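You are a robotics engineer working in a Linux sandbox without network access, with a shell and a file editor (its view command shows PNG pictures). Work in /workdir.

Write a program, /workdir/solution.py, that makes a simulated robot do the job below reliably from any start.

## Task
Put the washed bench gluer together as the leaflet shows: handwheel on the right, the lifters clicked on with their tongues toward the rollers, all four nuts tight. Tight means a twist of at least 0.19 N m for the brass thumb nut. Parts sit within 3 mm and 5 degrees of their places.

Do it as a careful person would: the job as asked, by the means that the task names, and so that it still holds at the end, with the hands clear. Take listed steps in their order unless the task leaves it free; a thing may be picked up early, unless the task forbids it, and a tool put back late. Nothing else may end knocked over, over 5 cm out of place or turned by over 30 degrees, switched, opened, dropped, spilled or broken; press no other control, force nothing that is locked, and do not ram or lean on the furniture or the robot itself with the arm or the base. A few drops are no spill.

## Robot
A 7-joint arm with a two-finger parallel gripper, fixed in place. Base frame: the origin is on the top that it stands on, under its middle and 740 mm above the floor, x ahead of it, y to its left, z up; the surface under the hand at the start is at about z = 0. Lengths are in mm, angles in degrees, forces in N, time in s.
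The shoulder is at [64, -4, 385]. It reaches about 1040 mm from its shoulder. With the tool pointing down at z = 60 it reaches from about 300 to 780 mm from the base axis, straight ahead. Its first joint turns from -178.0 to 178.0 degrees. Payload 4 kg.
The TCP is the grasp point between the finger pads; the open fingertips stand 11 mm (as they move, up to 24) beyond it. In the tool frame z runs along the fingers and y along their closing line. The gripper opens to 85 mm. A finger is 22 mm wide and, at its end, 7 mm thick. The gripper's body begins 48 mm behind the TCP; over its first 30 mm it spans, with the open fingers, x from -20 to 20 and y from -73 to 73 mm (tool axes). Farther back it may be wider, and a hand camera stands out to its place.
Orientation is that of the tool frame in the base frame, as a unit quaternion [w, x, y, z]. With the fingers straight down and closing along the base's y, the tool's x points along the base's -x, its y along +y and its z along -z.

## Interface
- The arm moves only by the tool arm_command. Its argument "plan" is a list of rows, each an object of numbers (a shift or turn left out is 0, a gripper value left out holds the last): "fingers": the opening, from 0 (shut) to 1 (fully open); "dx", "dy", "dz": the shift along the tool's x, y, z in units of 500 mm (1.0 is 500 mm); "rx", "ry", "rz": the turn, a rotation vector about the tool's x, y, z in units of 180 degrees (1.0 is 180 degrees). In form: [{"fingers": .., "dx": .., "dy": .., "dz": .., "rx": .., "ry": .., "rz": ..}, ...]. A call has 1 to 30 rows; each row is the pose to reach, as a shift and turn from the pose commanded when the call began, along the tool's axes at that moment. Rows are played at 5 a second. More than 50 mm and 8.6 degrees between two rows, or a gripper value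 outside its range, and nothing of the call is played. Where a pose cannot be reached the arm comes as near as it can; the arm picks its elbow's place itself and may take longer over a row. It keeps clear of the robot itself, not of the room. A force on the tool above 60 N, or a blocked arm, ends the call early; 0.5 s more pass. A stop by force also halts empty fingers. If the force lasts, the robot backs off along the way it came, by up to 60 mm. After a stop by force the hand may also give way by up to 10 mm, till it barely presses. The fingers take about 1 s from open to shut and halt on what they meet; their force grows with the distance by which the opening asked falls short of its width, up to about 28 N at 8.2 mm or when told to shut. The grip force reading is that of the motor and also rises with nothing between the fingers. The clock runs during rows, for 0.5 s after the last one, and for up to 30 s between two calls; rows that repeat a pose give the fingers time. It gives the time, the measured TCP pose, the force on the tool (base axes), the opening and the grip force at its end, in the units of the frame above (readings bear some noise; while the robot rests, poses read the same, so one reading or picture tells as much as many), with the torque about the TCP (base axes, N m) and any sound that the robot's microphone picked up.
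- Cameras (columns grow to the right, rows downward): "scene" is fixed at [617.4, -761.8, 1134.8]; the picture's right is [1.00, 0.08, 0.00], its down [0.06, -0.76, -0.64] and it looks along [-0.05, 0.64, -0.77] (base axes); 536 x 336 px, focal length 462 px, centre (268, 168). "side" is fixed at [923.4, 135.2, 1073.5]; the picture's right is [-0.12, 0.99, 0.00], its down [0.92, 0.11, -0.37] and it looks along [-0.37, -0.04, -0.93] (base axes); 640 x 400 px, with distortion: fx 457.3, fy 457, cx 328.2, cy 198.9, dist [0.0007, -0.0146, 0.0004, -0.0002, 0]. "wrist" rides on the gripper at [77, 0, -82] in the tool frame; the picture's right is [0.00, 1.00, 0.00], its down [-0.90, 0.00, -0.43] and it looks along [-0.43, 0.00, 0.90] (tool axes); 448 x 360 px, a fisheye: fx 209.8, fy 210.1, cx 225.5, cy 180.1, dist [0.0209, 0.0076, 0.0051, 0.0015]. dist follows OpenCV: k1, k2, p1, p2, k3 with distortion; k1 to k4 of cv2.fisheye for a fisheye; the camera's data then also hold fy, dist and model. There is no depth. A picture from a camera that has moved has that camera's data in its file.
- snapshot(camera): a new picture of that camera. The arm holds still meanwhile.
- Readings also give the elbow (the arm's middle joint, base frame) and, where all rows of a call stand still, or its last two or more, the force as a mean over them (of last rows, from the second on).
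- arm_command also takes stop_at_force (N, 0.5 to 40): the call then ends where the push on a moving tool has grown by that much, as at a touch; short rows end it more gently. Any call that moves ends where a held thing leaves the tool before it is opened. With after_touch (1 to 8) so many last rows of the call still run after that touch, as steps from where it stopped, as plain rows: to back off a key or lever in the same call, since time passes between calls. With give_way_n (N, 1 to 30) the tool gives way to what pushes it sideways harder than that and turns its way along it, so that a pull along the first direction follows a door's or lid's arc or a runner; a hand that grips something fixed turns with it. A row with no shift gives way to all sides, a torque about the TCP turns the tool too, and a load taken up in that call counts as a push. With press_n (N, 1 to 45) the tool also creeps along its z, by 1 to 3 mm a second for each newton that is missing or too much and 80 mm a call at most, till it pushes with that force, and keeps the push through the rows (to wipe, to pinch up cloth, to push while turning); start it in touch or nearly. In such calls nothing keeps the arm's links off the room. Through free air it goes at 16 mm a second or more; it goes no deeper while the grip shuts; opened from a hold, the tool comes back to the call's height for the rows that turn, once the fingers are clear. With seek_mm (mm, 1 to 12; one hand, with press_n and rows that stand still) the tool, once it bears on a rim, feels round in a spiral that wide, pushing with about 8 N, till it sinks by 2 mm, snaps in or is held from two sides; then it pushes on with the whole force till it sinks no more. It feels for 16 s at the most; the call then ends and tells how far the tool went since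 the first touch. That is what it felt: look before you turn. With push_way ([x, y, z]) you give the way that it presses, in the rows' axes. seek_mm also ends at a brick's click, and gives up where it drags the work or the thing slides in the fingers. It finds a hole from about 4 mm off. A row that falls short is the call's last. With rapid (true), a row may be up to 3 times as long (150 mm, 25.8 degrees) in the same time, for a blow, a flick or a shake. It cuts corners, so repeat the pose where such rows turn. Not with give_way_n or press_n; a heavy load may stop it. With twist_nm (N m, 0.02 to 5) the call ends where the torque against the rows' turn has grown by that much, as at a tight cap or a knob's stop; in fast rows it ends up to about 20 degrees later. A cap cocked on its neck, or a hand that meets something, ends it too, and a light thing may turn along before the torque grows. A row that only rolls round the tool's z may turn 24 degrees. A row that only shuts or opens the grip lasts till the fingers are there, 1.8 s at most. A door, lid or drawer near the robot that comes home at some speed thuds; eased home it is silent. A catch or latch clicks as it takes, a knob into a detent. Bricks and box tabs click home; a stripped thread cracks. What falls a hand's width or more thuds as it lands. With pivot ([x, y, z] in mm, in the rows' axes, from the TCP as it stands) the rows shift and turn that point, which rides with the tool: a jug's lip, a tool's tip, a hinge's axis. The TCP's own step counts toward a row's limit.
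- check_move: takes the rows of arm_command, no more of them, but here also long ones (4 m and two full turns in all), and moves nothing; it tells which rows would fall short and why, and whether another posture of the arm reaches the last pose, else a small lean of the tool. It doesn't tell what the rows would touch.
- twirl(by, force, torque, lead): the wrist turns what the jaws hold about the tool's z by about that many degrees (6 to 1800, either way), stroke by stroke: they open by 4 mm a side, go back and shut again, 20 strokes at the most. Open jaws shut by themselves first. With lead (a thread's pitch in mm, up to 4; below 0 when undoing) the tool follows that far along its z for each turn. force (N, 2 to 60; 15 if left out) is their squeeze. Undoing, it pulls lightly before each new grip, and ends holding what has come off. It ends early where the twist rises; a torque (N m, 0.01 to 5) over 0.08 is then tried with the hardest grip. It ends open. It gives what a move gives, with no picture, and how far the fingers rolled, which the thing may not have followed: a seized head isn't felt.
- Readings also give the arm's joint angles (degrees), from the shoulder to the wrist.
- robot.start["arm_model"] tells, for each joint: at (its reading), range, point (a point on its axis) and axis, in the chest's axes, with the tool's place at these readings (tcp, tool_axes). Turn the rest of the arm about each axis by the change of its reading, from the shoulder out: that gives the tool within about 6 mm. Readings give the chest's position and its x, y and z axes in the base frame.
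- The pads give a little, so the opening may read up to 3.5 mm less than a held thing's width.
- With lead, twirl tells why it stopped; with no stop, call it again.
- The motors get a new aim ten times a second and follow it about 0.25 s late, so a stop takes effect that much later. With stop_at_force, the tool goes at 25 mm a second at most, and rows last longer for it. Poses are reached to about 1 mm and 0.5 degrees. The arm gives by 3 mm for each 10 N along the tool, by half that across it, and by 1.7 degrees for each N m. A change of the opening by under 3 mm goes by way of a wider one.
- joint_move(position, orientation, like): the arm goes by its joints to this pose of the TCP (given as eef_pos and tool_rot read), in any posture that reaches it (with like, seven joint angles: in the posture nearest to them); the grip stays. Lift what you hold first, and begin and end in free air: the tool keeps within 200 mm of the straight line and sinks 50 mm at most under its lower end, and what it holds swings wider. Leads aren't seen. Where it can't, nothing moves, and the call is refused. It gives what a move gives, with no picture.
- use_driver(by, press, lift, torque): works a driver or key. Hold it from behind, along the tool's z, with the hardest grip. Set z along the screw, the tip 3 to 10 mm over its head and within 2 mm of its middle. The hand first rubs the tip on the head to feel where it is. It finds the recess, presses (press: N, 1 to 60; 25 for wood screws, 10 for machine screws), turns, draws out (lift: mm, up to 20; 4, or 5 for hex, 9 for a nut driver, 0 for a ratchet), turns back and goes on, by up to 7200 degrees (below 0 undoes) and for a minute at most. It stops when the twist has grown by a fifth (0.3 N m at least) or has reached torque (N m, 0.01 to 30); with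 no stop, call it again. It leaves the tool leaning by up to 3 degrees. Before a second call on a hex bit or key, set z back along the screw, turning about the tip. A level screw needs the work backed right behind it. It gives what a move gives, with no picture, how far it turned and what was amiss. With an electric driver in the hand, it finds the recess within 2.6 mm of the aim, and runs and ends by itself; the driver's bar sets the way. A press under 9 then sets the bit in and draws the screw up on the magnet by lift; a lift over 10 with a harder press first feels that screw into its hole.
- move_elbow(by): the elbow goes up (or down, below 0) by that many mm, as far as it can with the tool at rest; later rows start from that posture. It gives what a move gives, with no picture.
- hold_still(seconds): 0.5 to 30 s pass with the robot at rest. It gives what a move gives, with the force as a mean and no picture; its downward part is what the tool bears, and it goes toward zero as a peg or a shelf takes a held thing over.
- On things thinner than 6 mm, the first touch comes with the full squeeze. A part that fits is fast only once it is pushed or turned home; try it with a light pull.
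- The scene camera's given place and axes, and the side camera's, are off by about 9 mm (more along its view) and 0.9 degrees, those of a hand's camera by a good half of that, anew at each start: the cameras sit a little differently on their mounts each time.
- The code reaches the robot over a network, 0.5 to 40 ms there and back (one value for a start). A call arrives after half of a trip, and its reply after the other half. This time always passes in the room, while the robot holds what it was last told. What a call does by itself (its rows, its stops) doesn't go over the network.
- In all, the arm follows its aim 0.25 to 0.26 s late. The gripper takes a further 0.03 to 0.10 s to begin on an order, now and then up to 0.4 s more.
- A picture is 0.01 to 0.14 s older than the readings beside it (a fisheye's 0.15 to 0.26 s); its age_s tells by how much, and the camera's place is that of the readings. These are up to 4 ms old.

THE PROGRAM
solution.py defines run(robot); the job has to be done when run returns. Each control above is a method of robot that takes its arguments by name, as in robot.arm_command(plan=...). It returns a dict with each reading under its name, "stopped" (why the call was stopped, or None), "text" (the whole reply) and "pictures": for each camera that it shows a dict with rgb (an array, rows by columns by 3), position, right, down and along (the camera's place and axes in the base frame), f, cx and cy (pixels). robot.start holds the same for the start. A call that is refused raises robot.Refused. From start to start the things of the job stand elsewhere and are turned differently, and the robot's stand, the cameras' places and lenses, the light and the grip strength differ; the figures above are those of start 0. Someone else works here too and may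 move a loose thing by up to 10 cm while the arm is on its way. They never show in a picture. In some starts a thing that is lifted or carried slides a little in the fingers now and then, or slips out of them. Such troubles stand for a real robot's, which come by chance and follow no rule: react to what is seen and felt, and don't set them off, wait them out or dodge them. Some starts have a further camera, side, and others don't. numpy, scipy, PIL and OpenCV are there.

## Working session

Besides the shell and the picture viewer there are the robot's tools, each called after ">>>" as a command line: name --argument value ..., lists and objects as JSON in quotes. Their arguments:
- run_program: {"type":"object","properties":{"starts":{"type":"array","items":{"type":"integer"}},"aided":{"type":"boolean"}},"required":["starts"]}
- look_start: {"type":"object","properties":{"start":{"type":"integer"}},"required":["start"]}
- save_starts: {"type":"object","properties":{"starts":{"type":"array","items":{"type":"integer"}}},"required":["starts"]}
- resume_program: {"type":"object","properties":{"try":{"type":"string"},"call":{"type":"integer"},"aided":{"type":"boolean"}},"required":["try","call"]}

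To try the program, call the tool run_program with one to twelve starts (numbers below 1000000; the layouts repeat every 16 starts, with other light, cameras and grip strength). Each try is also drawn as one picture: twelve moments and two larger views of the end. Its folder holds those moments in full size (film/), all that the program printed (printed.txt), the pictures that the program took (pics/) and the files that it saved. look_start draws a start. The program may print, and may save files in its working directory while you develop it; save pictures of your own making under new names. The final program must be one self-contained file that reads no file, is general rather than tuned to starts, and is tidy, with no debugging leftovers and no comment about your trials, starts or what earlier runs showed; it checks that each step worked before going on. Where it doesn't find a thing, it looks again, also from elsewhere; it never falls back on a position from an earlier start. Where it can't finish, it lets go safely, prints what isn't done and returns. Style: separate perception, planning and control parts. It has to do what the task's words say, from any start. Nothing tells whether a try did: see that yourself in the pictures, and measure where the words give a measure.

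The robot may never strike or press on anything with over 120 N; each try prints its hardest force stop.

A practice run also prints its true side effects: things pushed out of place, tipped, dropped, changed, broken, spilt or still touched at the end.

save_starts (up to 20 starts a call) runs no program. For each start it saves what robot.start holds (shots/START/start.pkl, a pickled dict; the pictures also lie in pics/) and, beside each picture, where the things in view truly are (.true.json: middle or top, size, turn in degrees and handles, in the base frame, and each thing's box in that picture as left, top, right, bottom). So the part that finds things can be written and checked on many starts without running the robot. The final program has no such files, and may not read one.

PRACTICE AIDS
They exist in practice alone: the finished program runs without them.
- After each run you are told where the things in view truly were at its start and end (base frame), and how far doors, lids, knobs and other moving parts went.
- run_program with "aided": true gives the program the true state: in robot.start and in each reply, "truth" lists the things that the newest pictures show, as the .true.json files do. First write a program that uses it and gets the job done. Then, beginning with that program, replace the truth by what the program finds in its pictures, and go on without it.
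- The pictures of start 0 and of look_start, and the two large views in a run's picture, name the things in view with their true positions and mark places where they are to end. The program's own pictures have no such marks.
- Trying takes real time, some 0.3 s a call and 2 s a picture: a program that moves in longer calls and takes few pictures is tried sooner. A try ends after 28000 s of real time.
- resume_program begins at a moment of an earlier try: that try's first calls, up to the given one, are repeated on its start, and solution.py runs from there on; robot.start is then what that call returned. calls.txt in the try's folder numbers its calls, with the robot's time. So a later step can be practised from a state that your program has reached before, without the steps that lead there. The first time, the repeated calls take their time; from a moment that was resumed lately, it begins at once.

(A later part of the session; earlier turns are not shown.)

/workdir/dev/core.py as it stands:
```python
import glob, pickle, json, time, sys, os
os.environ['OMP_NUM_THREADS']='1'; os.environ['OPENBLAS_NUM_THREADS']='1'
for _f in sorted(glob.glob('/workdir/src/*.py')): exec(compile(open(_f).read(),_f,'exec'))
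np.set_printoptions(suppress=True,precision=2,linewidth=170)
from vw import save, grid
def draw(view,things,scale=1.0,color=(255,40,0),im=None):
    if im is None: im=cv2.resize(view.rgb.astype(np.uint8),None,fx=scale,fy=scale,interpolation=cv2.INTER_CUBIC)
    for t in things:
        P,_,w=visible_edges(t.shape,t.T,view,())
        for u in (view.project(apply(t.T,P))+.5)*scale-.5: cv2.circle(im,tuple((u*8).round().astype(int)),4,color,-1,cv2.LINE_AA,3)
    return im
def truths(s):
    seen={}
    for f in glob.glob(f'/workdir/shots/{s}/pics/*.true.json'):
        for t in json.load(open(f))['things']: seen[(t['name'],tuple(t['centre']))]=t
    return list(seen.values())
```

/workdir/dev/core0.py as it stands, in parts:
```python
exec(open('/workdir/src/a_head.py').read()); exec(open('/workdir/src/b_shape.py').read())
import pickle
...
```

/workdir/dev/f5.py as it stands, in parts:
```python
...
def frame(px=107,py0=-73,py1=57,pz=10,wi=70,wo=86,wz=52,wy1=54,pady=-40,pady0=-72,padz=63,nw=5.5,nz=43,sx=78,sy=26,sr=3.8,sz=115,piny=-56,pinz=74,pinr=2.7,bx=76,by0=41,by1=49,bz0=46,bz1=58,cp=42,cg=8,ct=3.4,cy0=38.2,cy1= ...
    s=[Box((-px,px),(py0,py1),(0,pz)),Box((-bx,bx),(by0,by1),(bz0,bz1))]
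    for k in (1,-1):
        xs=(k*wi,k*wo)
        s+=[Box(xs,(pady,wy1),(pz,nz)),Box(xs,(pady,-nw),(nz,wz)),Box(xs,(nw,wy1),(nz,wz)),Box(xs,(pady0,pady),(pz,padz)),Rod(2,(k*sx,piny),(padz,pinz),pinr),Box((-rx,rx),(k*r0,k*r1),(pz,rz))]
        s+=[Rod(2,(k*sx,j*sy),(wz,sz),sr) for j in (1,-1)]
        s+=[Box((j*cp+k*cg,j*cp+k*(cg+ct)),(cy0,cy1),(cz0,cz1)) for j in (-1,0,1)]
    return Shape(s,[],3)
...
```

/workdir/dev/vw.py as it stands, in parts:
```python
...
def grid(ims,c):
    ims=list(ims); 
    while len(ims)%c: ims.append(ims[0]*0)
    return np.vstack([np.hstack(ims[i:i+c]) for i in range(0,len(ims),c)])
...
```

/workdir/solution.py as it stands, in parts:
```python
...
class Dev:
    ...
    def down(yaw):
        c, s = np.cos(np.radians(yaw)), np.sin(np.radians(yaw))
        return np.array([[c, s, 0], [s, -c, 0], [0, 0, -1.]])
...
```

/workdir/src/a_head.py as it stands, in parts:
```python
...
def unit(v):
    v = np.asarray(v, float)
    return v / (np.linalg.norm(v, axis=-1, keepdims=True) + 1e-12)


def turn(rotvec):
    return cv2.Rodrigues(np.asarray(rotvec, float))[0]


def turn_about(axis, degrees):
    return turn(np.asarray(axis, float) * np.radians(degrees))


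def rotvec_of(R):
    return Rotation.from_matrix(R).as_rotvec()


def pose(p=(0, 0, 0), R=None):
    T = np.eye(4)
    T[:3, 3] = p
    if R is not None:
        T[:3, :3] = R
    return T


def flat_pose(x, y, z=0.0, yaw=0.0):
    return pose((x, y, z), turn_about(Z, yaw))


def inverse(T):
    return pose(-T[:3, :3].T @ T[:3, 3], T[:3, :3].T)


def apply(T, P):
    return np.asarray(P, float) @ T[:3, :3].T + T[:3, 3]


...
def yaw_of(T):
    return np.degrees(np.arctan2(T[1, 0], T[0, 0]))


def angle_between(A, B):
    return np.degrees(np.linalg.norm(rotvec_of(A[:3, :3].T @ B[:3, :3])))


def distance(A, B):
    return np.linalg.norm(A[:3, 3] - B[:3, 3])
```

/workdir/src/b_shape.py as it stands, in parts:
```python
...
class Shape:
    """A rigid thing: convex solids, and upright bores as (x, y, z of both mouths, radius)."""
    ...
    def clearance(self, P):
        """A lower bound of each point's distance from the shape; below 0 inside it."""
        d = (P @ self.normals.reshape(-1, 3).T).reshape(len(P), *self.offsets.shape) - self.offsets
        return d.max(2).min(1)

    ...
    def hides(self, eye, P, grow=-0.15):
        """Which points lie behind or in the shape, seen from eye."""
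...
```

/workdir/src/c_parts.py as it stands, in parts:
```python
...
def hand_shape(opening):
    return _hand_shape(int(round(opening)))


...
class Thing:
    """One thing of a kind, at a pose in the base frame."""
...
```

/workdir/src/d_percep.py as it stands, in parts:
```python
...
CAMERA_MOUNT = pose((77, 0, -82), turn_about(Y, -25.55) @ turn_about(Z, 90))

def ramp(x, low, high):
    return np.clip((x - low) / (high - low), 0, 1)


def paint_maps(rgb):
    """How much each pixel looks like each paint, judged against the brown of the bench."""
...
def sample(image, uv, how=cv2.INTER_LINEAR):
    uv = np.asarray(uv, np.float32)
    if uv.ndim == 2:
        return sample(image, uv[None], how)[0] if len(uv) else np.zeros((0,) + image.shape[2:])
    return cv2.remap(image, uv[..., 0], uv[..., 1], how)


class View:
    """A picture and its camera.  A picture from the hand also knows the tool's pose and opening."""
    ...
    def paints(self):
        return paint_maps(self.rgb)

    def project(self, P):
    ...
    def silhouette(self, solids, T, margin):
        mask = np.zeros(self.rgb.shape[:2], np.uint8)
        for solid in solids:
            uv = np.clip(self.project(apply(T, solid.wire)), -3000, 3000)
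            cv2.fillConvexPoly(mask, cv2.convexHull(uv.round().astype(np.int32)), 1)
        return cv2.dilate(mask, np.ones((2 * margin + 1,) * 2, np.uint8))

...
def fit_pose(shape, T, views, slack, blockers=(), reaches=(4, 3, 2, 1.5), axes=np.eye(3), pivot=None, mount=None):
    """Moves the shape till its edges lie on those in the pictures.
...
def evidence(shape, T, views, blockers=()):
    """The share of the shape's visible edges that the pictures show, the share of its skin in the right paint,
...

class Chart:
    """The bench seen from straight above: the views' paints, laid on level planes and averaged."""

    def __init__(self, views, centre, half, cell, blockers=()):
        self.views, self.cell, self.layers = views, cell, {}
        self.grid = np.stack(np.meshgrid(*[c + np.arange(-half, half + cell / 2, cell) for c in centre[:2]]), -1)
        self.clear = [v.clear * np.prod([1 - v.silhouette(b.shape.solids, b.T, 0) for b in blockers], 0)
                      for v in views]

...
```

```bash
cd /workdir && python - <<'EOF'
import re
p='src/a_head.py'; s=open(p).read()
s=s.replace('''def distance(A, B):
    return np.linalg.norm(A[:3, 3] - B[:3, 3])
''','''def distance(A, B):
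    return np.linalg.norm(A[:3, 3] - B[:3, 3])


def degrees_apart(u, v):
    return np.degrees(np.arccos(np.clip(u @ v, -1, 1)))


def between(A, B, t):
    """The pose a share t of the way from A to B."""
    R = A[:3, :3] @ turn(t * rotvec_of(A[:3, :3].T @ B[:3, :3]))
    return pose((1 - t) * A[:3, 3] + t * B[:3, 3], R)


def ramp(x, low, high):
    return np.clip((x - low) / (high - low), 0, 1)
''')
open(p,'w').write(s)

p='src/d_percep.py'; s=open(p).read()
s=s.replace('''def ramp(x, low, high):
    return np.clip((x - low) / (high - low), 0, 1)


''','')
i=s.index('class Chart:')
s=s[:i].rstrip()+'\n'
open(p,'w').write(s)
EOF
cat > src/e_find.py <<'EOF'


class Chart:
    """A patch of the bench seen from straight above: the views' paints, laid on level planes and averaged."""

    def __init__(self, views, origin, half, cell, blockers=()):
        self.views, self.origin, self.cell, self.layers = views, origin, cell, {}
        self.grid = np.stack(np.meshgrid(*[np.arange(-h, h + cell / 2, cell) for h in half]), -1)
        self.clear = [(v.clear * np.prod([1 - v.silhouette(b.shape.solids, b.T, 0) for b in blockers], 0))
                      .astype(np.float32) for v in views]

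    def layer(self, paint, z):
        if (paint, z) not in self.layers:
            P = apply(self.origin, np.dstack([self.grid, np.full(self.grid.shape[:2], z)]))
            total, weight = 0.0, 1e-3
            for view, clear in zip(self.views, self.clear):
                uv, off = view.project(P), view.eye - P
                span = np.linalg.norm(off, axis=-1)
                w = sample(clear, uv) * (view.focus[0] / span) ** 2 * (off[..., 2] / span) ** 2
                total, weight = total + w * sample(view.paints[paint], uv), weight + w
            self.layers[paint, z] = (total / weight).astype(np.float32)
        return self.layers[paint, z]

    def best_places(self, paint, stencil, yaws, count, apart, least):
        """The level poses at which a stencil (points with weights) answers best to a paint."""
        P, weights = stencil
        r = int(np.linalg.norm(P[:, :2], axis=1).max() / self.cell) + 1
        answers = []
        for yaw in yaws:
            ij = ((P @ turn_about(Z, yaw).T)[:, :2] / self.cell).round().astype(int) + r
            answer = 0.0
            for z in np.unique(P[:, 2]):
                kernel, on = np.zeros((2 * r + 1,) * 2, np.float32), P[:, 2] == z
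                np.add.at(kernel, (ij[on, 1], ij[on, 0]), weights[on])
                answer = answer + cv2.filter2D(self.layer(paint, z), -1, kernel, borderType=cv2.BORDER_CONSTANT)
            answers.append(answer)
        answers = np.array(answers)
        best, places = answers.max(0), []
        while len(places) < count and best.max() > least:
            i, j = np.unravel_index(best.argmax(), best.shape)
            places.append(self.origin @ flat_pose(*self.grid[i, j], 0, yaws[answers[:, i, j].argmax()]))
            best[np.linalg.norm(self.grid - self.grid[i, j], axis=-1) < apart] = -1
        return places


def outline_stencil(kind, lie, cell, rim):
    """Points with positive weight over the thing's footprint and with negative weight just around it."""
    painted = Shape([s for s in kind.shape.solids if s.paint == kind.paint], step=50.0)
    corners = apply(lie, painted.corners)
    low, high = corners.min(0), corners.max(0)
    step = 0.7 * cell
    x, y = np.meshgrid(*[np.arange(low[i] - rim - step / 2, high[i] + rim + step, step) for i in (0, 1)])
    P = np.c_[x.ravel(), y.ravel(), np.full(x.size, round(0.4 * low[2] + 0.6 * min(high[2], 40)))]
    back = inverse(lie)
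    inside = painted.hides(apply(back, 1e5 * Z), apply(back, P - 100 * Z), 0.0)
    gap = cv2.distanceTransform((~inside).reshape(x.shape).astype(np.uint8), cv2.DIST_L2, 3).ravel() * step
    around = (gap > cell) & (gap <= rim + cell)
    weights = inside / inside.sum() - 0.8 * around / around.sum()
    return P[weights != 0], weights[weights != 0]


def leaflet_stencil():
    def sheet(xs, zs):
        return np.array([(x, -96 + z * 151 / 265, z) for x in xs for z in zs])
    heights = (25.0, 90.0, 170.0, 240.0)
    on = sheet(np.linspace(-200, 200, 21), heights)
    off = np.vstack([sheet((-250, -235, 235, 250), heights), sheet(np.linspace(-200, 200, 9), (290.0,)),
                     [(x, -115, 0) for x in np.linspace(-200, 200, 9)]])
    return np.vstack([on, off]), np.r_[np.full(len(on), 1 / len(on)), np.full(len(off), -0.8 / len(off))]


def guess_frames(views, centre, half):
    """Rough level poses of the frame, the likeliest first; each may be turned by half a turn."""
    stencil = outline_stencil(FRAME, np.eye(4), 6.0, 40.0)
    chart = Chart(views, flat_pose(*centre[:2]), (half, half), 6.0)
    return chart.best_places("grey", stencil, np.arange(0, 180, 4.0), 4, 120, 0.25)


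def find_frame(view, centre):
    """The frame as one picture from the hand shows it, or None."""
    tries = []
    for guess in guess_frames([view], centre, 330)[:2]:
        for yaw in (0, 180):
            T = guess @ flat_pose(0, -8, 0, yaw) @ pose(8 * Y)
            T = fit_pose(FRAME.shape, T, [view], (10, 10, 4, 1, 1, 6), reaches=(6, 5, 4, 3, 2, 1.5))
            tries.append(Thing(FRAME, T, evidence(FRAME.shape, T, [view])[0]))
    return max(tries, key=lambda t: t.score, default=None)
EOF
cat > src/g_plan.py <<'EOF'


# ==================================================================== planning

class Trouble(Exception):
    """A step did not go as it should."""


def gap(shape, T, thing, horizon):
    """The least distance between a shape at T and a thing, up to horizon."""
    into = inverse(thing.T) @ T
    low, high = thing.shape.low - horizon, thing.shape.high + horizon
    corners = apply(into, shape.corners)
    if (corners.min(0) > high).any() or (corners.max(0) < low).any():
        return horizon
    P = apply(into, shape.hull)
    P = P[((P > low) & (P < high)).all(1)]
    if not len(P):
        return horizon
    Q = apply(inverse(into), thing.shape.hull)
    Q = Q[((Q > shape.low - horizon) & (Q < shape.high + horizon)).all(1)]
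    return min(thing.shape.clearance(P).min(), shape.clearance(Q).min(initial=horizon))


class Reach:
    """What the arm reaches with its elbow up.

    A tool pose has six coordinates here, in which straight lines keep the joints in range: the wrist's bearing
    and radius about the first joint, the TCP's height, the tool's lean (two) and its roll.
    """

    DOWN = np.diag([1.0, -1.0, -1.0])
    NEAREST, FARTHEST, MOST_ROLL, MOST_BEND = 258.0, 722.0, np.radians(163), 108.0

    def __init__(self, start):
        model = start["arm_model"]
        points = np.array(model["point"] + [model["tcp"]]) + start["chest position"]
        self.shoulder = np.r_[points[0, :2], points[1, 2]]
        self.upper, self.fore, self.hand = np.linalg.norm(np.diff(points[1::2], axis=0), axis=1)

    def wrist(self, T):
        return T[:3, 3] - self.hand * T[:3, 2]

    def coordinates(self, T):
        off = self.wrist(T) - self.shoulder
        bearing = np.arctan2(off[1], off[0])
        R = turn(-bearing * Z) @ T[:3, :3]
        lean = unit([R[1, 2], -R[0, 2], 0]) * np.arccos(np.clip(-R[2, 2], -1, 1))
        x = turn(-lean) @ R[:, 0]
        return np.array([bearing, np.hypot(off[0], off[1]), T[2, 3], lean[0], lean[1], np.arctan2(x[1], x[0])])

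    def pose_at(self, coordinates):
        """The pose with these coordinates, drawn in or pushed out to where the wrist can be."""
        bearing, radius, height, lean_x, lean_y, roll = coordinates
        R = turn(bearing * Z) @ turn((lean_x, lean_y, 0)) @ turn(roll * Z) @ self.DOWN
        rise = height - self.hand * R[2, 2] - self.shoulder[2]
        radius = np.clip(radius, *np.sqrt(np.maximum(np.square([self.NEAREST - 4, self.FARTHEST + 3]) - rise ** 2, 0)))
        return pose(self.shoulder + (radius * np.cos(bearing), radius * np.sin(bearing), rise) + self.hand * R[:, 2], R)

    def elbow(self, T):
        off = self.wrist(T) - self.shoulder
        span = np.linalg.norm(off)
        along = (self.upper ** 2 - self.fore ** 2 + span ** 2) / (2 * span)
        up = unit(Z - off * off[2] / span ** 2)
        return self.shoulder + along * off / span + np.sqrt(max(self.upper ** 2 - along ** 2, 0)) * up

    def strain(self, T):
        """A cost that grows toward the arm's limits, and is infinite beyond them."""
        span = np.linalg.norm(self.wrist(T) - self.shoulder)
        if not self.NEAREST <= span <= self.FARTHEST:
            return np.inf
        bearing, _, _, sideways, _, roll = self.coordinates(T)
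        bend = degrees_apart(unit(self.wrist(T) - self.elbow(T)), T[:3, 2])
        spare = np.degrees(self.MOST_ROLL - abs(roll) - 0.6 * abs(sideways))
        if spare < 0 or bend > self.MOST_BEND or abs(bearing) > 2.6:
            return np.inf
        return 3 * ramp(spare, 35, 0) + 2 * ramp(span, self.FARTHEST - 25, self.FARTHEST) + 2 * ramp(span, 290, 258)

    def links(self, T):
        """Points along the upper arm and the forearm."""
        elbow = self.elbow(T)
        return np.vstack([np.linspace(self.shoulder, elbow, 8)[3:], np.linspace(elbow, self.wrist(T), 8)])


class Space:
    """The free room among some things on the bench, for the hand and what it carries."""

    LINK_RADIUS = 58.0

    def __init__(self, reach, things, level):
        self.reach, self.things, self.level = reach, things, level

    def room(self, shape, T, horizon):
        least = min(horizon, apply(T, shape.corners)[:, 2].min() - self.level)
        return min([least] + [gap(shape, T, thing, horizon) for thing in self.things])

    def arm_room(self, T, opening, horizon, load=None):
        """The least gap around the hand, the arm, and a load given as (shape, pose in the tool frame)."""
        least, links = self.room(hand_shape(opening), T, horizon), self.reach.links(T)
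        for thing in self.things:
            if thing.kind in (LEAFLET, STAND):
                least = min(least, thing.shape.clearance(apply(inverse(thing.T), links)).min() - self.LINK_RADIUS)
        return least if load is None else min(least, self.room(load[0], T @ load[1], horizon))

    def leg(self, a, b):
        steps = np.abs(b - a) / (25 / max(a[1], b[1]), 25, 25, 0.08, 0.08, 0.12)
        return [self.reach.pose_at(s) for s in np.linspace(a, b, int(np.linalg.norm(steps)) + 2)[1:]]

    def route(self, A, B, opening, load=None):
        """Poses that lead from A to B: up, across at the lowest free height, and down.  None if there is no way."""
        a, b = self.reach.coordinates(A), self.reach.coordinates(B)
        rooms = [self.arm_room(T, opening, 30.0, load) - 2.0 for T in (A, B)]
        if distance(A, B) < 25 and angle_between(A, B) < 10 and abs(a[5] - b[5]) < 1:
            return [B]
        for margin in (22.0, 10.0, 3.0):
            for height in np.arange(min(a[2], b[2]), max(a[2], b[2], 420) + 30, 30):
                over_a, over_b = (np.r_[s[:2], max(s[2], height), s[3:]] for s in (a, b))
                legs = (self.leg(a, over_a), self.leg(over_a, over_b), self.leg(over_b, b))
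                needs = (min(margin, rooms[0]), margin, min(margin, rooms[1]))
                if all(self.arm_room(T, opening, margin, load) >= needs[i] for i in (1, 0, 2) for T in legs[i]):
                    return sum(legs, [])[:-1] + [B]
        return None

    def viewpoints(self, target, span, now, shun=(), lean=None):
        """Tool poses from which the hand camera looks at target, the handiest first.

        shun: directions of view to keep away from.  lean: the wished lean of the tool, sideways and inward.
        """
        here, off = self.reach.coordinates(now), target - self.reach.shoulder
        leans = [(0, inward) for inward in (0, -12, 12, -25, 25, -40)] + ([lean] if lean else [])
        options = []
        for tilt, roll, far in itertools.product(leans, range(-150, 151, 25), (1.0, 1.25, 1.6)):
            R = (turn(np.arctan2(off[1], off[0]) * Z) @ turn(np.radians([*tilt, 0])) @ turn_about(Z, roll)
                 @ self.reach.DOWN @ CAMERA_MOUNT[:3, :3])
            T = pose(target - far * span * R[:, 2], R) @ inverse(CAMERA_MOUNT)
            cost = (self.reach.strain(T) + 0.15 * np.linalg.norm(np.subtract(tilt, lean or 0)) + 25 * (far - 1)
                    + abs(np.radians(roll) - here[5]) + 0.25 * max(degrees_apart(R[:, 2], -Z) - 30, 0)
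                    + sum(12 * ramp(degrees_apart(R[:, 2], d), 40, 0) for d in shun))
            if np.isfinite(cost):
                options.append((cost, T))
        tall = [t for t in self.things if t.kind in (LEAFLET, STAND)]
        for _, T in sorted(options, key=lambda option: option[0]):
            eye = apply(T, CAMERA_MOUNT[:3, 3])
            hidden = any(t.shape.hides(apply(inverse(t.T), eye), apply(inverse(t.T), [target]))[0] for t in tall)
            if not hidden and self.arm_room(T, 85, 30.0) >= 27.0:
                yield T
EOF
cat > src/i_control.py <<'EOF'


# ===================================================================== control

class Arm:
    """Moves the robot, and keeps its newest readings."""

    FULL_OPENING = 85.0

    def __init__(self, robot):
        self.robot, self.reach = robot, Reach(robot.start)
        self.note(robot.start)

    def note(self, reply):
        w, x, y, z = reply["tool_rot"]
        self.T = pose(reply["eef_pos"], Rotation.from_quat([x, y, z, w]).as_matrix())
        self.opening, self.force = reply["gripper_width"], np.array(reply["force"])
        self.reply, self.stopped = reply, reply["stopped"]

    def call(self, control, **arguments):
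        try:
            self.note(getattr(self.robot, control)(**arguments))
        except self.robot.Refused as refusal:
            raise Trouble(f"the robot refused {control}: {refusal}") from None

    def rows(self, poses, opening=None):
        plan = []
        for T in poses:
            step = inverse(self.T) @ T
            values = np.r_[step[:3, 3] / 500, rotvec_of(step[:3, :3]) / np.pi]
            plan.append(dict(zip(("dx", "dy", "dz", "rx", "ry", "rz"), map(float, values))))
            if opening is not None:
                plan[-1]["fingers"] = float(np.clip(opening / self.FULL_OPENING, 0, 1))
        return plan

    def can_follow(self, path):
        """Asks the robot whether it would get through these poses."""
        keep = np.unique(np.linspace(0, len(path) - 1, 30).round().astype(int))
        try:
            return not self.robot.check_move(plan=self.rows([path[i] for i in keep]))["would fall short"]
        except self.robot.Refused:
            return True

    def follow(self, path, speed=45.0, opening=None, **options):
        """Goes through the poses at speed (mm a row), starting and stopping softly.  False if it was stopped."""
        path = [self.T] + list(path)
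        rate = min(8.0, speed / 3)
        effort = np.cumsum([0] + [max(distance(A, B) / speed, angle_between(A, B) / rate, 1e-6)
                                  for A, B in zip(path, path[1:])])
        calls = int(effort[-1] / 20) + 1
        for start in np.arange(calls) * effort[-1] / calls:
            count = int(effort[-1] / calls + 1) + (4 if speed > 8 else 0)
            pace = np.minimum(np.minimum(np.arange(count) + 1, (count - np.arange(count)) * 0.7), 3 if speed > 8 else 0.7)
            marks = np.interp(start + np.cumsum(pace) / pace.sum() * effort[-1] / calls, effort, np.arange(len(path)))
            poses = [between(path[i], path[i + 1], m - i) for m in marks for i in [min(int(m), len(path) - 2)]]
            self.call("arm_command", plan=self.rows(poses, opening), **options)
            if self.stopped or distance(self.T, poses[-1]) > 12:
                return False
        return True

    def feel(self, T, force, speed=4.0):
        """Goes straight to T, or until it touches something.  False if it did."""
        return self.follow([T], speed, stop_at_force=force)

    def settle(self, T, tolerance, tries=4):
        """Corrects the pose by small steps till the readings are within tolerance."""
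        for _ in range(tries):
            if distance(self.T, T) < tolerance and angle_between(self.T, T) < 0.3:
                break
            self.call("arm_command", plan=self.rows([between(self.T, T, 0.5), between(self.T, T, 0.85)]))

    def set_fingers(self, opening):
        self.call("arm_command", plan=self.rows([self.T] * 3, opening))

    def raise_elbow(self):
        """Brings the elbow back over the arm, since the plans count on that."""
        top = self.reach.elbow(self.T)
        if np.linalg.norm(top - self.reply["elbow"]) > 70:
            self.call("move_elbow", by=float(max(top[2] - self.reply["elbow"][2], 0) + 5))

    def picture(self, camera="wrist"):
        return self.robot.snapshot(camera=camera)["pictures"][camera]
EOF
cat > dev/rec.py <<'EOF'


# ---- dev recorder
import pickle, time, os, sys, traceback
np.set_printoptions(suppress=True, precision=2, linewidth=170)
class Rec:
    def __init__(s, robot, verbose=True):
        s._r = robot; s.start = robot.start; s.Refused = robot.Refused; s.n = 0; s.shots = []; s.last = robot.start; s.verbose = verbose; s.tag = ''
    def __getattr__(s, name):
        f = getattr(s._r, name)
        def g(**kw):
            s.n += 1
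            r = f(**kw)
            if name == 'snapshot':
                s.shots.append(dict(n=s.n, tag=s.tag, cam=kw['camera'], pic=r['pictures'][kw['camera']], truth=r.get('truth'), last={k: v for k, v in s.last.items() if k not in ('pictures', 'truth')}))
            elif name == 'check_move':
                if r['would fall short']: print(f'   [{s.n}] check:', r['would fall short'], r['text'][:400])
            else:
                s.last = r
                extra = [l for l in r['text'].split('\n') if not l.startswith(('clock', 'eef_pos', 'tool_rot', 'force', 'wrist_torque', 'gripper_width', 'grip_force', 'joint angles', 'elbow', 'chest', 'joints allow', 'truth'))]
                if s.verbose or r['stopped'] or extra:
                    print(f"   [{s.n}] {name[:8]} {len(kw.get('plan', []))} { {k: v for k, v in kw.items() if k != 'plan'} } t={r['clock']} p={r['eef_pos']} f={r['force']} w={r['gripper_width']} q={[round(x) for x in r['joint angles']]}", ' | '.join(extra)[:420])
            return r
        return g
EOF
cat > dev/e5.py <<'EOF'


def run(robot):
    r = Rec(robot); arm = Arm(r); t0 = time.time()
    start = [View(p, arm.opening if c == 'wrist' else None) for c, p in robot.start['pictures'].items()]
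    guess = guess_frames(start, (300, 0), 800)[0]
    things = [Thing(STAND, np.eye(4))]
    leaf = [t for t in robot.start['truth'] if t['name'] == 'leaflet'][0]
    space = Space(arm.reach, things, 270.0)
    def look(target, span, shun=(), lean=None):
        for k, T in enumerate(itertools.islice(space.viewpoints(np.asarray(target, float), span, arm.T, shun, lean), 6)):
            path = space.route(arm.T, T, 85)
            if path and arm.can_follow(path):
                ok = arm.follow(path, opening=85)
                print('look', r.tag, k, ok, 'err', round(distance(arm.T, T), 1), 'coords', np.degrees(arm.reach.coordinates(T))[[0, 3, 4, 5]].round(), 'elbow off', np.linalg.norm(arm.reach.elbow(arm.T) - arm.reply['elbow']).round())
                arm.raise_elbow()
                r.hold_still(seconds=0.5)
                return View(arm.picture(), arm.opening)
        print('no view', target)
    try:
        print('elbow off', np.linalg.norm(arm.reach.elbow(arm.T) - arm.reply['elbow']).round())
        arm.raise_elbow()
        r.tag = 'high'
        v = look(guess[:3, 3], 450)
        F = find_frame(v, guess[:3, 3]); print('frame', F.T[:3, 3], yaw_of(F.T), F.score)
        things.append(F)
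        yaw = min((leaf['yaw'], leaf['yaw'] + 180), key=lambda y: abs((y - yaw_of(F.T) + 180) % 360 - 180))
        things.append(Thing(LEAFLET, flat_pose(*leaf['centre'][:2], 0, yaw)))
        space.level = 0.0
        shun = []
        for lean in [(0, 15), (18, 0), (0, -18), (-18, 0)]:
            r.tag = 'cal'
            v = look(apply(F.T, (0, 0, 30)), 240, shun, lean)
            if v: shun.append(v.pose[:3, 2])
        for x, y in [(-190, 60), (-370, 60), (-370, -110), (-190, -110), (190, -110), (370, -110), (370, 60), (190, 60)]:
            r.tag = f'survey {x} {y}'
            look(apply(F.T, (x, y, 0)), 270)
    except Exception:
        traceback.print_exc(file=sys.stdout)
    pickle.dump(dict(shots=r.shots, start=robot.start), open('shots.pkl', 'wb'))
    print('real', time.time() - t0, r.n)
EOF
cat > build.sh <<'EOF'
#!/bin/bash
# build.sh [dev files...]
cd /workdir; cat src/*.py "$@" > solution.py; python -c "import ast;ast.parse(open('solution.py').read())" && wc -l solution.py
EOF
chmod +x build.sh; ./build.sh dev/rec.py dev/e5.py
cd dev && cat > t2.py <<'EOF'
from core import *
for s in (0,3,4,14,15):
    d=pickle.load(open(f'/workdir/shots/{s}/start.pkl','rb')); t0=time.time()
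    re=Reach(d); w,x,y,z=d['tool_rot']; T=pose(d['eef_pos'],Rotation.from_quat([x,y,z,w]).as_matrix())
    print(re.upper,re.fore,re.hand,re.coordinates(T),distance(re.pose_at(re.coordinates(T)),T),angle_between(re.pose_at(re.coordinates(T)),T),re.elbow(T),d['elbow'],d['joint angles'])
    V=[View(p,85 if c=='wrist' else None) for c,p in d['pictures'].items()]
    G=guess_frames(V,(300,0),800)[0]
    sp=Space(re,[Thing(STAND,np.eye(4))],270.)
    B=next(sp.viewpoints(G[:3,3],450,T)); t1=time.time(); p=sp.route(T,B,85); print(B[:3,3],len(p),t1-t0,time.time()-t1)
EOF
python t2.py
```

```text
957 solution.py
420.8394705823113 314.42751151895095 309.5001292406838 [  0.93 409.47 380.7    0.    -0.     2.21] 0.0 7.629007467307978e-15 [126.29  89.52 790.51] [139.4, 81.7, 790.4] [48.7, 15.6, -6.1, 93.1, 1.7, 71.4, 124.9]
[382.11 259.68 323.99] 8 0.6519937515258789 0.0019266605377197266
420.8216368011512 314.3640087541829 309.5000807754338 [ -0.44 419.92 371.8    0.    -0.    -2.71] 5.684341886080802e-14 7.505802834331508e-15 [172.18 -52.46 786.98] [205.9, 5.5, 778.2] [4.6, 19.4, 41.0, 93.6, -13.3, 71.9, -141.1]
[ 351.4  -212.17  323.99] 10 0.5333552360534668 0.002199888229370117
420.8604281706704 314.4878535015303 309.5001292406838 [  0.01 399.72 378.6   -0.    -0.     3.13] 3.3969644143667876e-10 6.288417730204708e-11 [163.13   1.55 793.  ] [240.3, -216.1, 699.6] [127.0, -42.6, 86.5, 96.8, 42.6, 87.2, 135.8]
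[383.51 250.09 323.99] 17 0.46297621726989746 0.002553701400756836
420.77366837766823 314.3784184704796 309.50003231017604 [ -0.8  422.68 344.1    0.    -0.    -2.34] 0.0 9.330837483512064e-15 [154.85 -97.62 783.03] [156.5, -96.2, 783.7] [-43.3, 18.8, 3.7, 95.5, -1.3, 65.7, -132.8]
[ 199.08 -403.85  323.99] 11 0.48032188415527344 0.001992940902709961
420.9008671884628 314.4402804985392 309.5002100160838 [  0.07 388.64 393.7   -0.    -0.     3.07] 2.9405101126120097e-10 5.4438074301120886e-11 [148.25   6.21 796.52] [251.7, -218.5, 691.9] [129.1, -44.2, 81.0, 96.6, 43.6, 91.4, 129.8]
[325.26 183.48 323.99] 16 0.43332505226135254 0.002655506134033203
```

```bash
cd /workdir && python - <<'EOF'
p='src/g_plan.py'; s=open(p).read()
s=s.replace('''    def route(self, A, B, opening, load=None):
        """Poses that lead from A to B: up, across at the lowest free height, and down.  None if there is no way."""
        a, b = self.reach.coordinates(A), self.reach.coordinates(B)
''','''    def route(self, A, B, opening, load=None, last_joint=0.0):
        """Poses that lead from A to B: up, across at the lowest free height, and down.  None if there is no way."""
        a, b = self.reach.coordinates(A), self.reach.coordinates(B)
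        a[5] += 2 * np.pi * round((np.radians(last_joint) - a[5]) / (2 * np.pi))
''')
open(p,'w').write(s)
p='dev/e5.py'; s=open(p).read()
s=s.replace("space.route(arm.T, T, 85)","space.route(arm.T, T, 85, None, arm.reply['joint angles'][6])")
s=s.replace("""        arm.raise_elbow()
        r.tag = 'high'""","""        r.tag = 'high'""")
open(p,'w').write(s)
EOF
./build.sh dev/rec.py dev/e5.py
```

```text
957 solution.py
```

>>> run_program --starts '[4,1,3]' --aided true

```text
start 4: the program crashed; ended at 0 s after 0 calls; force stops 0; side effects: none; picture: runs/008_start4/film.png
truly, at the start (base frame, mm): glue trough middle [385.0, -59.0, 14.0], turned 55.0 degrees; brass glue roller middle [291.0, -12.0, 25.0], turned -49.0 degrees; rubber feed roller middle [239.0, 39.0, 24.0], turned -49.0 degrees; blue bearing block middle [426.0, 295.0, 17.0], turned -43.0 degrees; black top strap middle [721.0, 214.0, 6.0], turned 141.0 degrees; blue bearing block middle [448.0, 258.0, 17.0], turned -31.0 degrees; black top strap middle [778.0, 369.0, 6.0], turned 122.0 degrees; feed table middle [652.0, 401.0, 22.0], turned 12.0 degrees; brass thumb nut middle [627.0, 255.0, 6.0], turned -39.0 degrees; brass thumb nut middle [695.0, 292.0, 6.0], turned -60.0 degrees; brass thumb nut middle [808.0, 229.0, 6.0], turned 14.0 degrees; brass thumb nut middle [839.0, 326.0, 6.0], turned -137.0 degrees; white sheet lifter middle [578.0, -46.0, 12.0], turned 111.0 degrees; white sheet lifter middle [641.0, 199.0, 12.0], turned -7.0 degrees; white sheet lifter middle [651.0, 95.0, 12.0], turned 40.0 degrees; roller rest middle [263.0, 11.0, 14.0], turned 41.0 degrees
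truly, at the end (base frame, mm): glue trough middle [385.0, -59.0, 14.0], turned 55.0 degrees; brass glue roller middle [291.0, -12.0, 25.0], turned -49.0 degrees; rubber feed roller middle [239.0, 39.0, 24.0], turned -49.0 degrees; blue bearing block middle [426.0, 295.0, 17.0], turned -43.0 degrees; black top strap middle [721.0, 214.0, 6.0], turned 141.0 degrees; blue bearing block middle [448.0, 258.0, 17.0], turned -31.0 degrees; black top strap middle [778.0, 369.0, 6.0], turned 122.0 degrees; feed table middle [652.0, 401.0, 22.0], turned 12.0 degrees; brass thumb nut middle [627.0, 255.0, 6.0], turned -39.0 degrees; brass thumb nut middle [695.0, 292.0, 6.0], turned -60.0 degrees; brass thumb nut middle [808.0, 229.0, 6.0], turned 14.0 degrees; brass thumb nut middle [839.0, 326.0, 6.0], turned -137.0 degrees; white sheet lifter middle [578.0, -46.0, 12.0], turned 111.0 degrees; white sheet lifter middle [641.0, 199.0, 12.0], turned -7.0 degrees; white sheet lifter middle [651.0, 95.0, 12.0], turned 40.0 degrees; roller rest middle [263.0, 11.0, 14.0], turned 41.0 degrees
Traceback (most recent call last):
  File "solution.py", line 925, in run
    leaf = [t for t in robot.start['truth'] if t['name'] == 'leaflet'][0]
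           ~~~~~~~~~~~~~~~~~~~~~~~~~~~~~~~~~~~~~~~~~~~~~~~~~~~~~~~~~~~^^^
IndexError: list index out of range

start 1: the program crashed; ended at 0 s after 0 calls; force stops 0; side effects: none; picture: runs/008_start1/film.png
truly, at the start (base frame, mm): glue trough middle [676.0, 454.0, 14.0], turned -89.0 degrees; brass glue roller middle [609.0, 296.0, 25.0], turned 63.0 degrees; rubber feed roller middle [581.0, 229.0, 24.0], turned 63.0 degrees; blue bearing block middle [510.0, 414.0, 17.0], turned 113.0 degrees; black top strap middle [170.0, 335.0, 6.0], turned 44.0 degrees; blue bearing block middle [-72.0, 358.0, 17.0], turned 25.0 degrees; black top strap middle [0.0, 330.0, 6.0], turned -26.0 degrees; feed table middle [309.0, 221.0, 15.0], turned -168.0 degrees; brass thumb nut middle [341.0, 429.0, 6.0], turned 90.0 degrees; brass thumb nut middle [194.0, 439.0, 6.0], turned 1.0 degrees; brass thumb nut middle [97.0, 427.0, 6.0], turned 109.0 degrees; brass thumb nut middle [59.0, 365.0, 6.0], turned 121.0 degrees; white sheet lifter middle [402.0, 430.0, 12.0], turned 59.0 degrees; white sheet lifter middle [453.0, 475.0, 12.0], turned -80.0 degrees; white sheet lifter middle [270.0, 473.0, 12.0], turned 171.0 degrees; feed table rest middle [110.0, 225.0, 6.0], turned -180.0 degrees
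truly, at the end (base frame, mm): glue trough middle [676.0, 454.0, 14.0], turned -89.0 degrees; brass glue roller middle [609.0, 296.0, 25.0], turned 63.0 degrees; rubber feed roller middle [581.0, 229.0, 24.0], turned 63.0 degrees; blue bearing block middle [510.0, 414.0, 17.0], turned 113.0 degrees; black top strap middle [170.0, 335.0, 6.0], turned 44.0 degrees; blue bearing block middle [-72.0, 358.0, 17.0], turned 25.0 degrees; black top strap middle [0.0, 330.0, 6.0], turned -26.0 degrees; feed table middle [309.0, 221.0, 15.0], turned -168.0 degrees; brass thumb nut middle [341.0, 429.0, 6.0], turned 90.0 degrees; brass thumb nut middle [194.0, 439.0, 6.0], turned 1.0 degrees; brass thumb nut middle [97.0, 427.0, 6.0], turned 109.0 degrees; brass thumb nut middle [59.0, 365.0, 6.0], turned 121.0 degrees; white sheet lifter middle [402.0, 430.0, 12.0], turned 59.0 degrees; white sheet lifter middle [453.0, 475.0, 12.0], turned -80.0 degrees; white sheet lifter middle [270.0, 473.0, 12.0], turned 171.0 degrees; feed table rest middle [110.0, 225.0, 6.0], turned -180.0 degrees
Traceback (most recent call last):
  File "solution.py", line 925, in run
    leaf = [t for t in robot.start['truth'] if t['name'] == 'leaflet'][0]
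           ~~~~~~~~~~~~~~~~~~~~~~~~~~~~~~~~~~~~~~~~~~~~~~~~~~~~~~~~~~~^^^
IndexError: list index out of range

start 3: the program ran to its end; ended at 1 s after 1 calls; force stops 0; side effects: none; picture: runs/008_start3/film.png
truly, at the start (base frame, mm): glue trough middle [702.0, -228.0, 14.0], turned 142.0 degrees; brass glue roller middle [655.0, -328.0, 25.0], turned 55.0 degrees; rubber feed roller middle [618.0, -390.0, 24.0], turned 55.0 degrees; blue bearing block middle [374.0, -191.0, 17.0], turned 65.0 degrees; black top strap middle [293.0, -47.0, 6.0], turned 162.0 degrees; blue bearing block middle [382.0, 45.0, 17.0], turned 149.0 degrees; black top strap middle [181.0, 201.0, 6.0], turned -73.0 degrees; feed table middle [327.0, 205.0, 10.0], turned -31.0 degrees; brass thumb nut middle [490.0, -10.0, 6.0], turned -52.0 degrees; brass thumb nut middle [465.0, 50.0, 6.0], turned -75.0 degrees; brass thumb nut middle [413.0, 153.0, 6.0], turned 138.0 degrees; brass thumb nut middle [248.0, 120.0, 6.0], turned -97.0 degrees; white sheet lifter middle [614.0, -25.0, 12.0], turned -129.0 degrees; white sheet lifter middle [591.0, -86.0, 12.0], turned -147.0 degrees; white sheet lifter middle [540.0, 34.0, 12.0], turned -5.0 degrees; leaflet middle [310.0, -388.0, 133.0], turned 147.0 degrees
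truly, at the end (base frame, mm): glue trough middle [702.0, -228.0, 14.0], turned 142.0 degrees; brass glue roller middle [655.0, -328.0, 25.0], turned 55.0 degrees; rubber feed roller middle [618.0, -390.0, 24.0], turned 55.0 degrees; blue bearing block middle [374.0, -191.0, 17.0], turned 65.0 degrees; black top strap middle [293.0, -47.0, 6.0], turned 162.0 degrees; blue bearing block middle [382.0, 45.0, 17.0], turned 149.0 degrees; black top strap middle [181.0, 201.0, 6.0], turned -73.0 degrees; feed table middle [327.0, 205.0, 10.0], turned -31.0 degrees; brass thumb nut middle [490.0, -10.0, 6.0], turned -52.0 degrees; brass thumb nut middle [465.0, 50.0, 6.0], turned -75.0 degrees; brass thumb nut middle [413.0, 153.0, 6.0], turned 138.0 degrees; brass thumb nut middle [248.0, 120.0, 6.0], turned -97.0 degrees; white sheet lifter middle [614.0, -25.0, 12.0], turned -129.0 degrees; white sheet lifter middle [591.0, -86.0, 12.0], turned -147.0 degrees; white sheet lifter middle [540.0, 34.0, 12.0], turned -5.0 degrees; leaflet middle [310.0, -388.0, 133.0], turned 147.0 degrees
elbow off 68.0
Traceback (most recent call last):
  File "solution.py", line 940, in run
    v = look(guess[:3, 3], 450)
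  File "solution.py", line 930, in look
    if path and arm.can_follow(path):
                ~~~~~~~~~~~~~~^^^^^^
  File "solution.py", line 851, in can_follow
    return not self.robot.check_move(plan=self.rows([path[i] for i in keep]))["would fall short"]
               ~~~~~~~~~~~~~~~~~~~~~^^^^^^^^^^^^^^^^^^^^^^^^^^^^^^^^^^^^^^^^^
  File "solution.py", line 910, in g
    if r['would fall short']: print(f'   [{s.n}] check:', r['would fall short'], r['text'][:400])
       ~^^^^^^^^^^^^^^^^^^^^
KeyError: 'would fall short'
real 1.2568540573120117 1
```

```bash
cd /workdir; ls runs; cut -c1-230 runs/*_start4/printed.txt | head -70
```

```text
002_start1
003_start0
004_start0
005_start0
006_start0
007_start0
008_start1
008_start3
008_start4
Traceback (most recent call last):
  File "solution.py", line 925, in run
    leaf = [t for t in robot.start['truth'] if t['name'] == 'leaflet'][0]
           ~~~~~~~~~~~~~~~~~~~~~~~~~~~~~~~~~~~~~~~~~~~~~~~~~~~~~~~~~~~^^^
IndexError: list index out of range
```

```bash
cd /workdir && cat >> src/e_find.py <<'EOF'


def find_leaflet(views, frame):
    """The leaflet's stand behind the frame, or None."""
    chart = Chart(views, frame.T @ pose(300 * Y), (560, 340), 10.0)
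    tries = []
    for T in chart.best_places("paper", leaflet_stencil(), np.arange(-44, 45, 4.0), 3, 50, 0.1):
        T = fit_pose(LEAFLET.shape, T, views, (20, 20, 0, 0, 0, 6), [frame], reaches=(8, 6, 4, 3, 2, 2))
        tries.append(Thing(LEAFLET, T, evidence(LEAFLET.shape, T, views, [frame])[0]))
    return max(tries, key=lambda t: t.score, default=None)
EOF
python - <<'EOF'
p='src/i_control.py'; s=open(p).read()
s=s.replace('''            return not self.robot.check_move(plan=self.rows([path[i] for i in keep]))["would fall short"]''','''            return not self.robot.check_move(plan=self.rows([path[i] for i in keep])).get("would fall short")''')
open(p,'w').write(s)
p='dev/rec.py'; s=open(p).read()
s=s.replace("""if r['would fall short']: print(f'   [{s.n}] check:', r['would fall short'], r['text'][:400])""","""if r.get('would fall short') or s.n < 3: print(f'   [{s.n}] check:', list(r), r['text'][:400])""")
open(p,'w').write(s)
p='dev/e5.py'; s=open(p).read()
s=s.replace("""    leaf = [t for t in robot.start['truth'] if t['name'] == 'leaflet'][0]
""","")
i=s.index("        yaw = min(("); j=s.index("        space.level = 0.0")
s=s[:i]+"""        r.tag = 'leaf'
        v2 = look(apply(F.T, (0, 270, 120)), 380)
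        L = find_leaflet([v, v2], F); print('leaflet', L.T[:3, 3], yaw_of(L.T), L.score)
        things.append(L)
"""+s[j:]
s=s.replace("r = Rec(robot)","r = Rec(robot, False)")
open(p,'w').write(s)
EOF
./build.sh dev/rec.py dev/e5.py
```

```text
968 solution.py
```

>>> run_program --starts '[4,1]'

```text
start 4: the program ran to its end; ended at 7 s after 11 calls; force stops 0; side effects: none; picture: runs/009_start4/film.png
truly, at the start (base frame, mm): glue trough middle [385.0, -59.0, 14.0], turned 55.0 degrees; brass glue roller middle [291.0, -12.0, 25.0], turned -49.0 degrees; rubber feed roller middle [239.0, 39.0, 24.0], turned -49.0 degrees; blue bearing block middle [426.0, 295.0, 17.0], turned -43.0 degrees; black top strap middle [721.0, 214.0, 6.0], turned 141.0 degrees; blue bearing block middle [448.0, 258.0, 17.0], turned -31.0 degrees; black top strap middle [778.0, 369.0, 6.0], turned 122.0 degrees; feed table middle [652.0, 401.0, 22.0], turned 12.0 degrees; brass thumb nut middle [627.0, 255.0, 6.0], turned -39.0 degrees; brass thumb nut middle [695.0, 292.0, 6.0], turned -60.0 degrees; brass thumb nut middle [808.0, 229.0, 6.0], turned 14.0 degrees; brass thumb nut middle [839.0, 326.0, 6.0], turned -137.0 degrees; white sheet lifter middle [578.0, -46.0, 12.0], turned 111.0 degrees; white sheet lifter middle [641.0, 199.0, 12.0], turned -7.0 degrees; white sheet lifter middle [651.0, 95.0, 12.0], turned 40.0 degrees; roller rest middle [263.0, 11.0, 14.0], turned 41.0 degrees
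truly, at the end (base frame, mm): glue trough middle [385.0, -59.0, 14.0], turned 55.0 degrees; brass glue roller middle [291.0, -12.0, 25.0], turned -49.0 degrees; rubber feed roller middle [239.0, 39.0, 24.0], turned -49.0 degrees; blue bearing block middle [426.0, 295.0, 17.0], turned -43.0 degrees; black top strap middle [721.0, 214.0, 6.0], turned 141.0 degrees; blue bearing block middle [448.0, 258.0, 17.0], turned -31.0 degrees; black top strap middle [778.0, 369.0, 6.0], turned 122.0 degrees; feed table middle [652.0, 401.0, 22.0], turned 12.0 degrees; brass thumb nut middle [627.0, 255.0, 6.0], turned -39.0 degrees; brass thumb nut middle [695.0, 292.0, 6.0], turned -60.0 degrees; brass thumb nut middle [808.0, 229.0, 6.0], turned 14.0 degrees; brass thumb nut middle [839.0, 326.0, 6.0], turned -137.0 degrees; white sheet lifter middle [578.0, -46.0, 12.0], turned 111.0 degrees; white sheet lifter middle [641.0, 199.0, 12.0], turned -7.0 degrees; white sheet lifter middle [651.0, 95.0, 12.0], turned 40.0 degrees; leaflet middle [349.0, 448.0, 133.0], turned 38.0 degrees
[0.5, 1.1, -0.6] w=85.4 q=[173, -28, 120, 102, 26, 66, 87] out of reach, approached as far as the arm can: row 1
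   [4] hold_sti 0 {'seconds': 0.5} t=5.5 p=[383.4, 249.6, 324.8] f=[-0.6, -0.3, -0.2] w=85.4 q=[173, -28, 120, 102, 27, 66, 87] mean force: [0.2, 0.01, 0.12]
frame [494.2  200.56  -7.76] 44.69253738857074 0.8543336932492458
   [6] check: ['stopped', 'text', 'would fall short', 'pictures'] would fall short: row 4, 5, 6, 7, 8, 9, 10, 11, 12, 13 (row 4: joint 1 at its end (1 is at the shoulder); short by 5.0 mm and 0.0 degrees; another posture of the arm reaches the last pose)
   [7] check: ['stopped', 'text', 'would fall short', 'pictures'] would fall short: row 5, 6, 7, 8, 9, 10, 11, 12 (row 5: joint 1 at its end (1 is at the shoulder); short by 21.0 mm and 3.0 degrees; another posture of the arm reaches the last pose)
   [8] check: ['stopped', 'text', 'would fall short', 'pictures'] would fall short: row 5, 6, 7, 8, 9, 10, 11, 12, 13, 14, 15 (row 5: joint 1 at its end (1 is at the shoulder); short by 20.0 mm and 1.0 degrees; another posture of the arm reaches the last pose)
   [9] check: ['stopped', 'text', 'would fall short', 'pictures'] would fall short: row 5, 6, 7, 8, 9, 10, 11, 12, 13, 14, 15, 16, 17, 18 (row 5: joint 1 at its end (1 is at the shoulder); short by 7.0 mm and 1.0 degrees; another posture of the arm reaches the last pose)
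   [10] check: ['stopped', 'text', 'would fall short', 'pictures'] would fall short: row 6, 7, 8, 9, 10, 11, 12, 13, 14, 15, 16, 17, 18, 19, 20 (row 6: joint 1 at its end (1 is at the shoulder); short by 13.0 mm and 3.0 degrees; another posture of the arm reaches the last pose)
   [11] check: ['stopped', 'text', 'would fall short', 'pictures'] would fall short: row 6, 7, 8, 9, 10, 11, 12, 13, 14, 15, 16, 17, 18, 19, 20, 21 (row 6: joint 1 at its end (1 is at the shoulder); short by 4.0 mm and 2.0 degrees; another posture of the arm reaches the last pose)
no view [304.9  391.59 114.6 ]
Traceback (most recent call last):
  File "solution.py", line 954, in run
    L = find_leaflet([v, v2], F); print('leaflet', L.T[:3, 3], yaw_of(L.T), L.score)
  File "solution.py", line 669, in find_leaflet
    chart = Chart(views, frame.T @ pose(300 * Y), (560, 340), 10.0)
  File "solution.py", line 586, in __init__
    self.clear = [(v.clear * np.prod([1 - v.silhouette(b.shape.solids, b.T, 0) for b in blockers], 0))
                   ^^^^^^^
AttributeError: 'NoneType' object has no attribute 'clear'
real 9.566240310668945 11

start 1: the program ran to its end; ended at 58 s after 61 calls; force stops 0; side effects: none; picture: runs/009_start1/film.png
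truly, at the start (base frame, mm): glue trough middle [676.0, 454.0, 14.0], turned -89.0 degrees; brass glue roller middle [609.0, 296.0, 25.0], turned 63.0 degrees; rubber feed roller middle [581.0, 229.0, 24.0], turned 63.0 degrees; blue bearing block middle [510.0, 414.0, 17.0], turned 113.0 degrees; black top strap middle [170.0, 335.0, 6.0], turned 44.0 degrees; blue bearing block middle [-72.0, 358.0, 17.0], turned 25.0 degrees; black top strap middle [0.0, 330.0, 6.0], turned -26.0 degrees; feed table middle [309.0, 221.0, 15.0], turned -168.0 degrees; brass thumb nut middle [341.0, 429.0, 6.0], turned 90.0 degrees; brass thumb nut middle [194.0, 439.0, 6.0], turned 1.0 degrees; brass thumb nut middle [97.0, 427.0, 6.0], turned 109.0 degrees; brass thumb nut middle [59.0, 365.0, 6.0], turned 121.0 degrees; white sheet lifter middle [402.0, 430.0, 12.0], turned 59.0 degrees; white sheet lifter middle [453.0, 475.0, 12.0], turned -80.0 degrees; white sheet lifter middle [270.0, 473.0, 12.0], turned 171.0 degrees; feed table rest middle [110.0, 225.0, 6.0], turned -180.0 degrees
truly, at the end (base frame, mm): glue trough middle [676.0, 454.0, 14.0], turned -89.0 degrees; brass glue roller middle [609.0, 296.0, 25.0], turned 63.0 degrees; rubber feed roller middle [581.0, 229.0, 24.0], turned 63.0 degrees; blue bearing block middle [510.0, 414.0, 17.0], turned 113.0 degrees; black top strap middle [170.0, 335.0, 6.0], turned 44.0 degrees; blue bearing block middle [-72.0, 358.0, 17.0], turned 25.0 degrees; black top strap middle [0.0, 330.0, 6.0], turned -26.0 degrees; feed table middle [309.0, 221.0, 15.0], turned -168.0 degrees; brass thumb nut middle [341.0, 429.0, 6.0], turned 90.0 degrees; brass thumb nut middle [194.0, 439.0, 6.0], turned 1.0 degrees; brass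 thumb nut middle [97.0, 427.0, 6.0], turned 109.0 degrees; brass thumb nut middle [59.0, 365.0, 6.0], turned 121.0 degrees; white sheet lifter middle [402.0, 430.0, 12.0], turned 59.0 degrees; white sheet lifter middle [453.0, 475.0, 12.0], turned -80.0 degrees; white sheet lifter middle [270.0, 473.0, 12.0], turned 171.0 degrees; feed table rest middle [110.0, 225.0, 6.0], turned -180.0 degrees
s end (1 is at the shoulder); short by 1.0 mm and 30.0 degrees; another posture of the arm reaches the last pose)
   [24] check: ['stopped', 'text', 'would fall short', 'pictures'] would fall short: row 21, 22, 23 (row 21: joint 7 at its end (1 is at the shoulder); short by 0.0 mm and 22.0 degrees; another posture of the arm reaches the last pose)
look cal 3 True err 0.3 coords [  59.  -17.    5. -115.] elbow off 135.0
   [28] hold_sti 0 {'seconds': 0.5} t=29.3 p=[350.3, 309.6, 169.5] f=[0.7, 0.4, 0.8] w=85.3 q=[74, 38, 21, 108, 8, 40, -118] mean force: [0.23, 0.01, -0.04]
look survey -190 60 0 True err 1.1 coords [ 24.   0.   0. -23.] elbow off 34.0
   [32] hold_sti 0 {'seconds': 0.5} t=33.3 p=[594.5, 242.7, 168.2] f=[-0.3, -0.3, -1.2] w=85.3 q=[20, 51, -9, 72, 8, 57, -29] mean force: [0.1, 0.23, -0.35]
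look survey -370 60 0 True err 1.6 coords [ 18.   0. -12. -24.] elbow off 21.0
   [36] hold_sti 0 {'seconds': 0.5} t=36.7 p=[742.5, 225.1, 171.9] f=[-0.5, -0.3, -0.4] w=85.3 q=[15, 60, -7, 53, 7, 55, -27] mean force: [0.09, -0.05, 0.3]
look survey -370 -110 0 True err 0.5 coords [ 28.   1. -12. -97.] elbow off 8.0
   [40] hold_sti 0 {'seconds': 0.5} t=40.8 p=[720.6, 357.5, 161.0] f=[0.1, 0.0, -0.8] w=85.3 q=[30, 66, 7, 40, -8, 62, -94] mean force: [-0.21, -0.08, -0.12]
look survey -190 -110 0 True err 1.8 coords [ 36.  -0.   0. -97.] elbow off 4.0
   [44] hold_sti 0 {'seconds': 0.5} t=44.0 p=[574.3, 376.9, 166.3] f=[0.3, -0.7, -0.2] w=85.3 q=[38, 57, 4, 58, -4, 64, -94] mean force: [-0.23, -0.15, -0.16]
look survey 190 -110 0 True err 1.3 coords [ 69.   0.   0. -95.] elbow off 21.0
   [48] hold_sti 0 {'seconds': 0.5} t=48.2 p=[211.7, 392.5, 164.4] f=[0.5, 0.3, 0.3] w=85.3 q=[66, 35, -4, 110, 4, 36, -98] mean force: [0.28, -0.01, -0.26]
look survey 370 -110 0 True err 1.0 coords [ 90.   0.   0. -90.] elbow off 33.0
   [52] hold_sti 0 {'seconds': 0.5} t=51.5 p=[62.6, 408.1, 224.3] f=[-0.3, 0.7, -0.1] w=85.3 q=[81, 28, -11, 109, 7, 44, -98] mean force: [-0.13, -0.04, -0.2]
look survey 370 60 0 True err 0.7 coords [ 89.  -0.   0. -84.] elbow off 23.0
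   [56] hold_sti 0 {'seconds': 0.5} t=54.7 p=[64.4, 245.7, 225.4] f=[-0.4, 0.5, 0.3] w=85.3 q=[76, 11, -15, 136, 5, 33, -89] mean force: [-0.05, 0.1, 0.2]
look survey 190 60 0 True err 0.7 coords [ 56.  -0.  -0. -67.] elbow off 19.0
   [60] hold_sti 0 {'seconds': 0.5} t=57.9 p=[214.4, 233.0, 166.6] f=[0.0, 0.0, -0.7] w=85.3 q=[52, 24, -6, 136, 6, 20, -73] mean force: [0.06, -0.15, -0.15]
real 68.05093836784363 61
```

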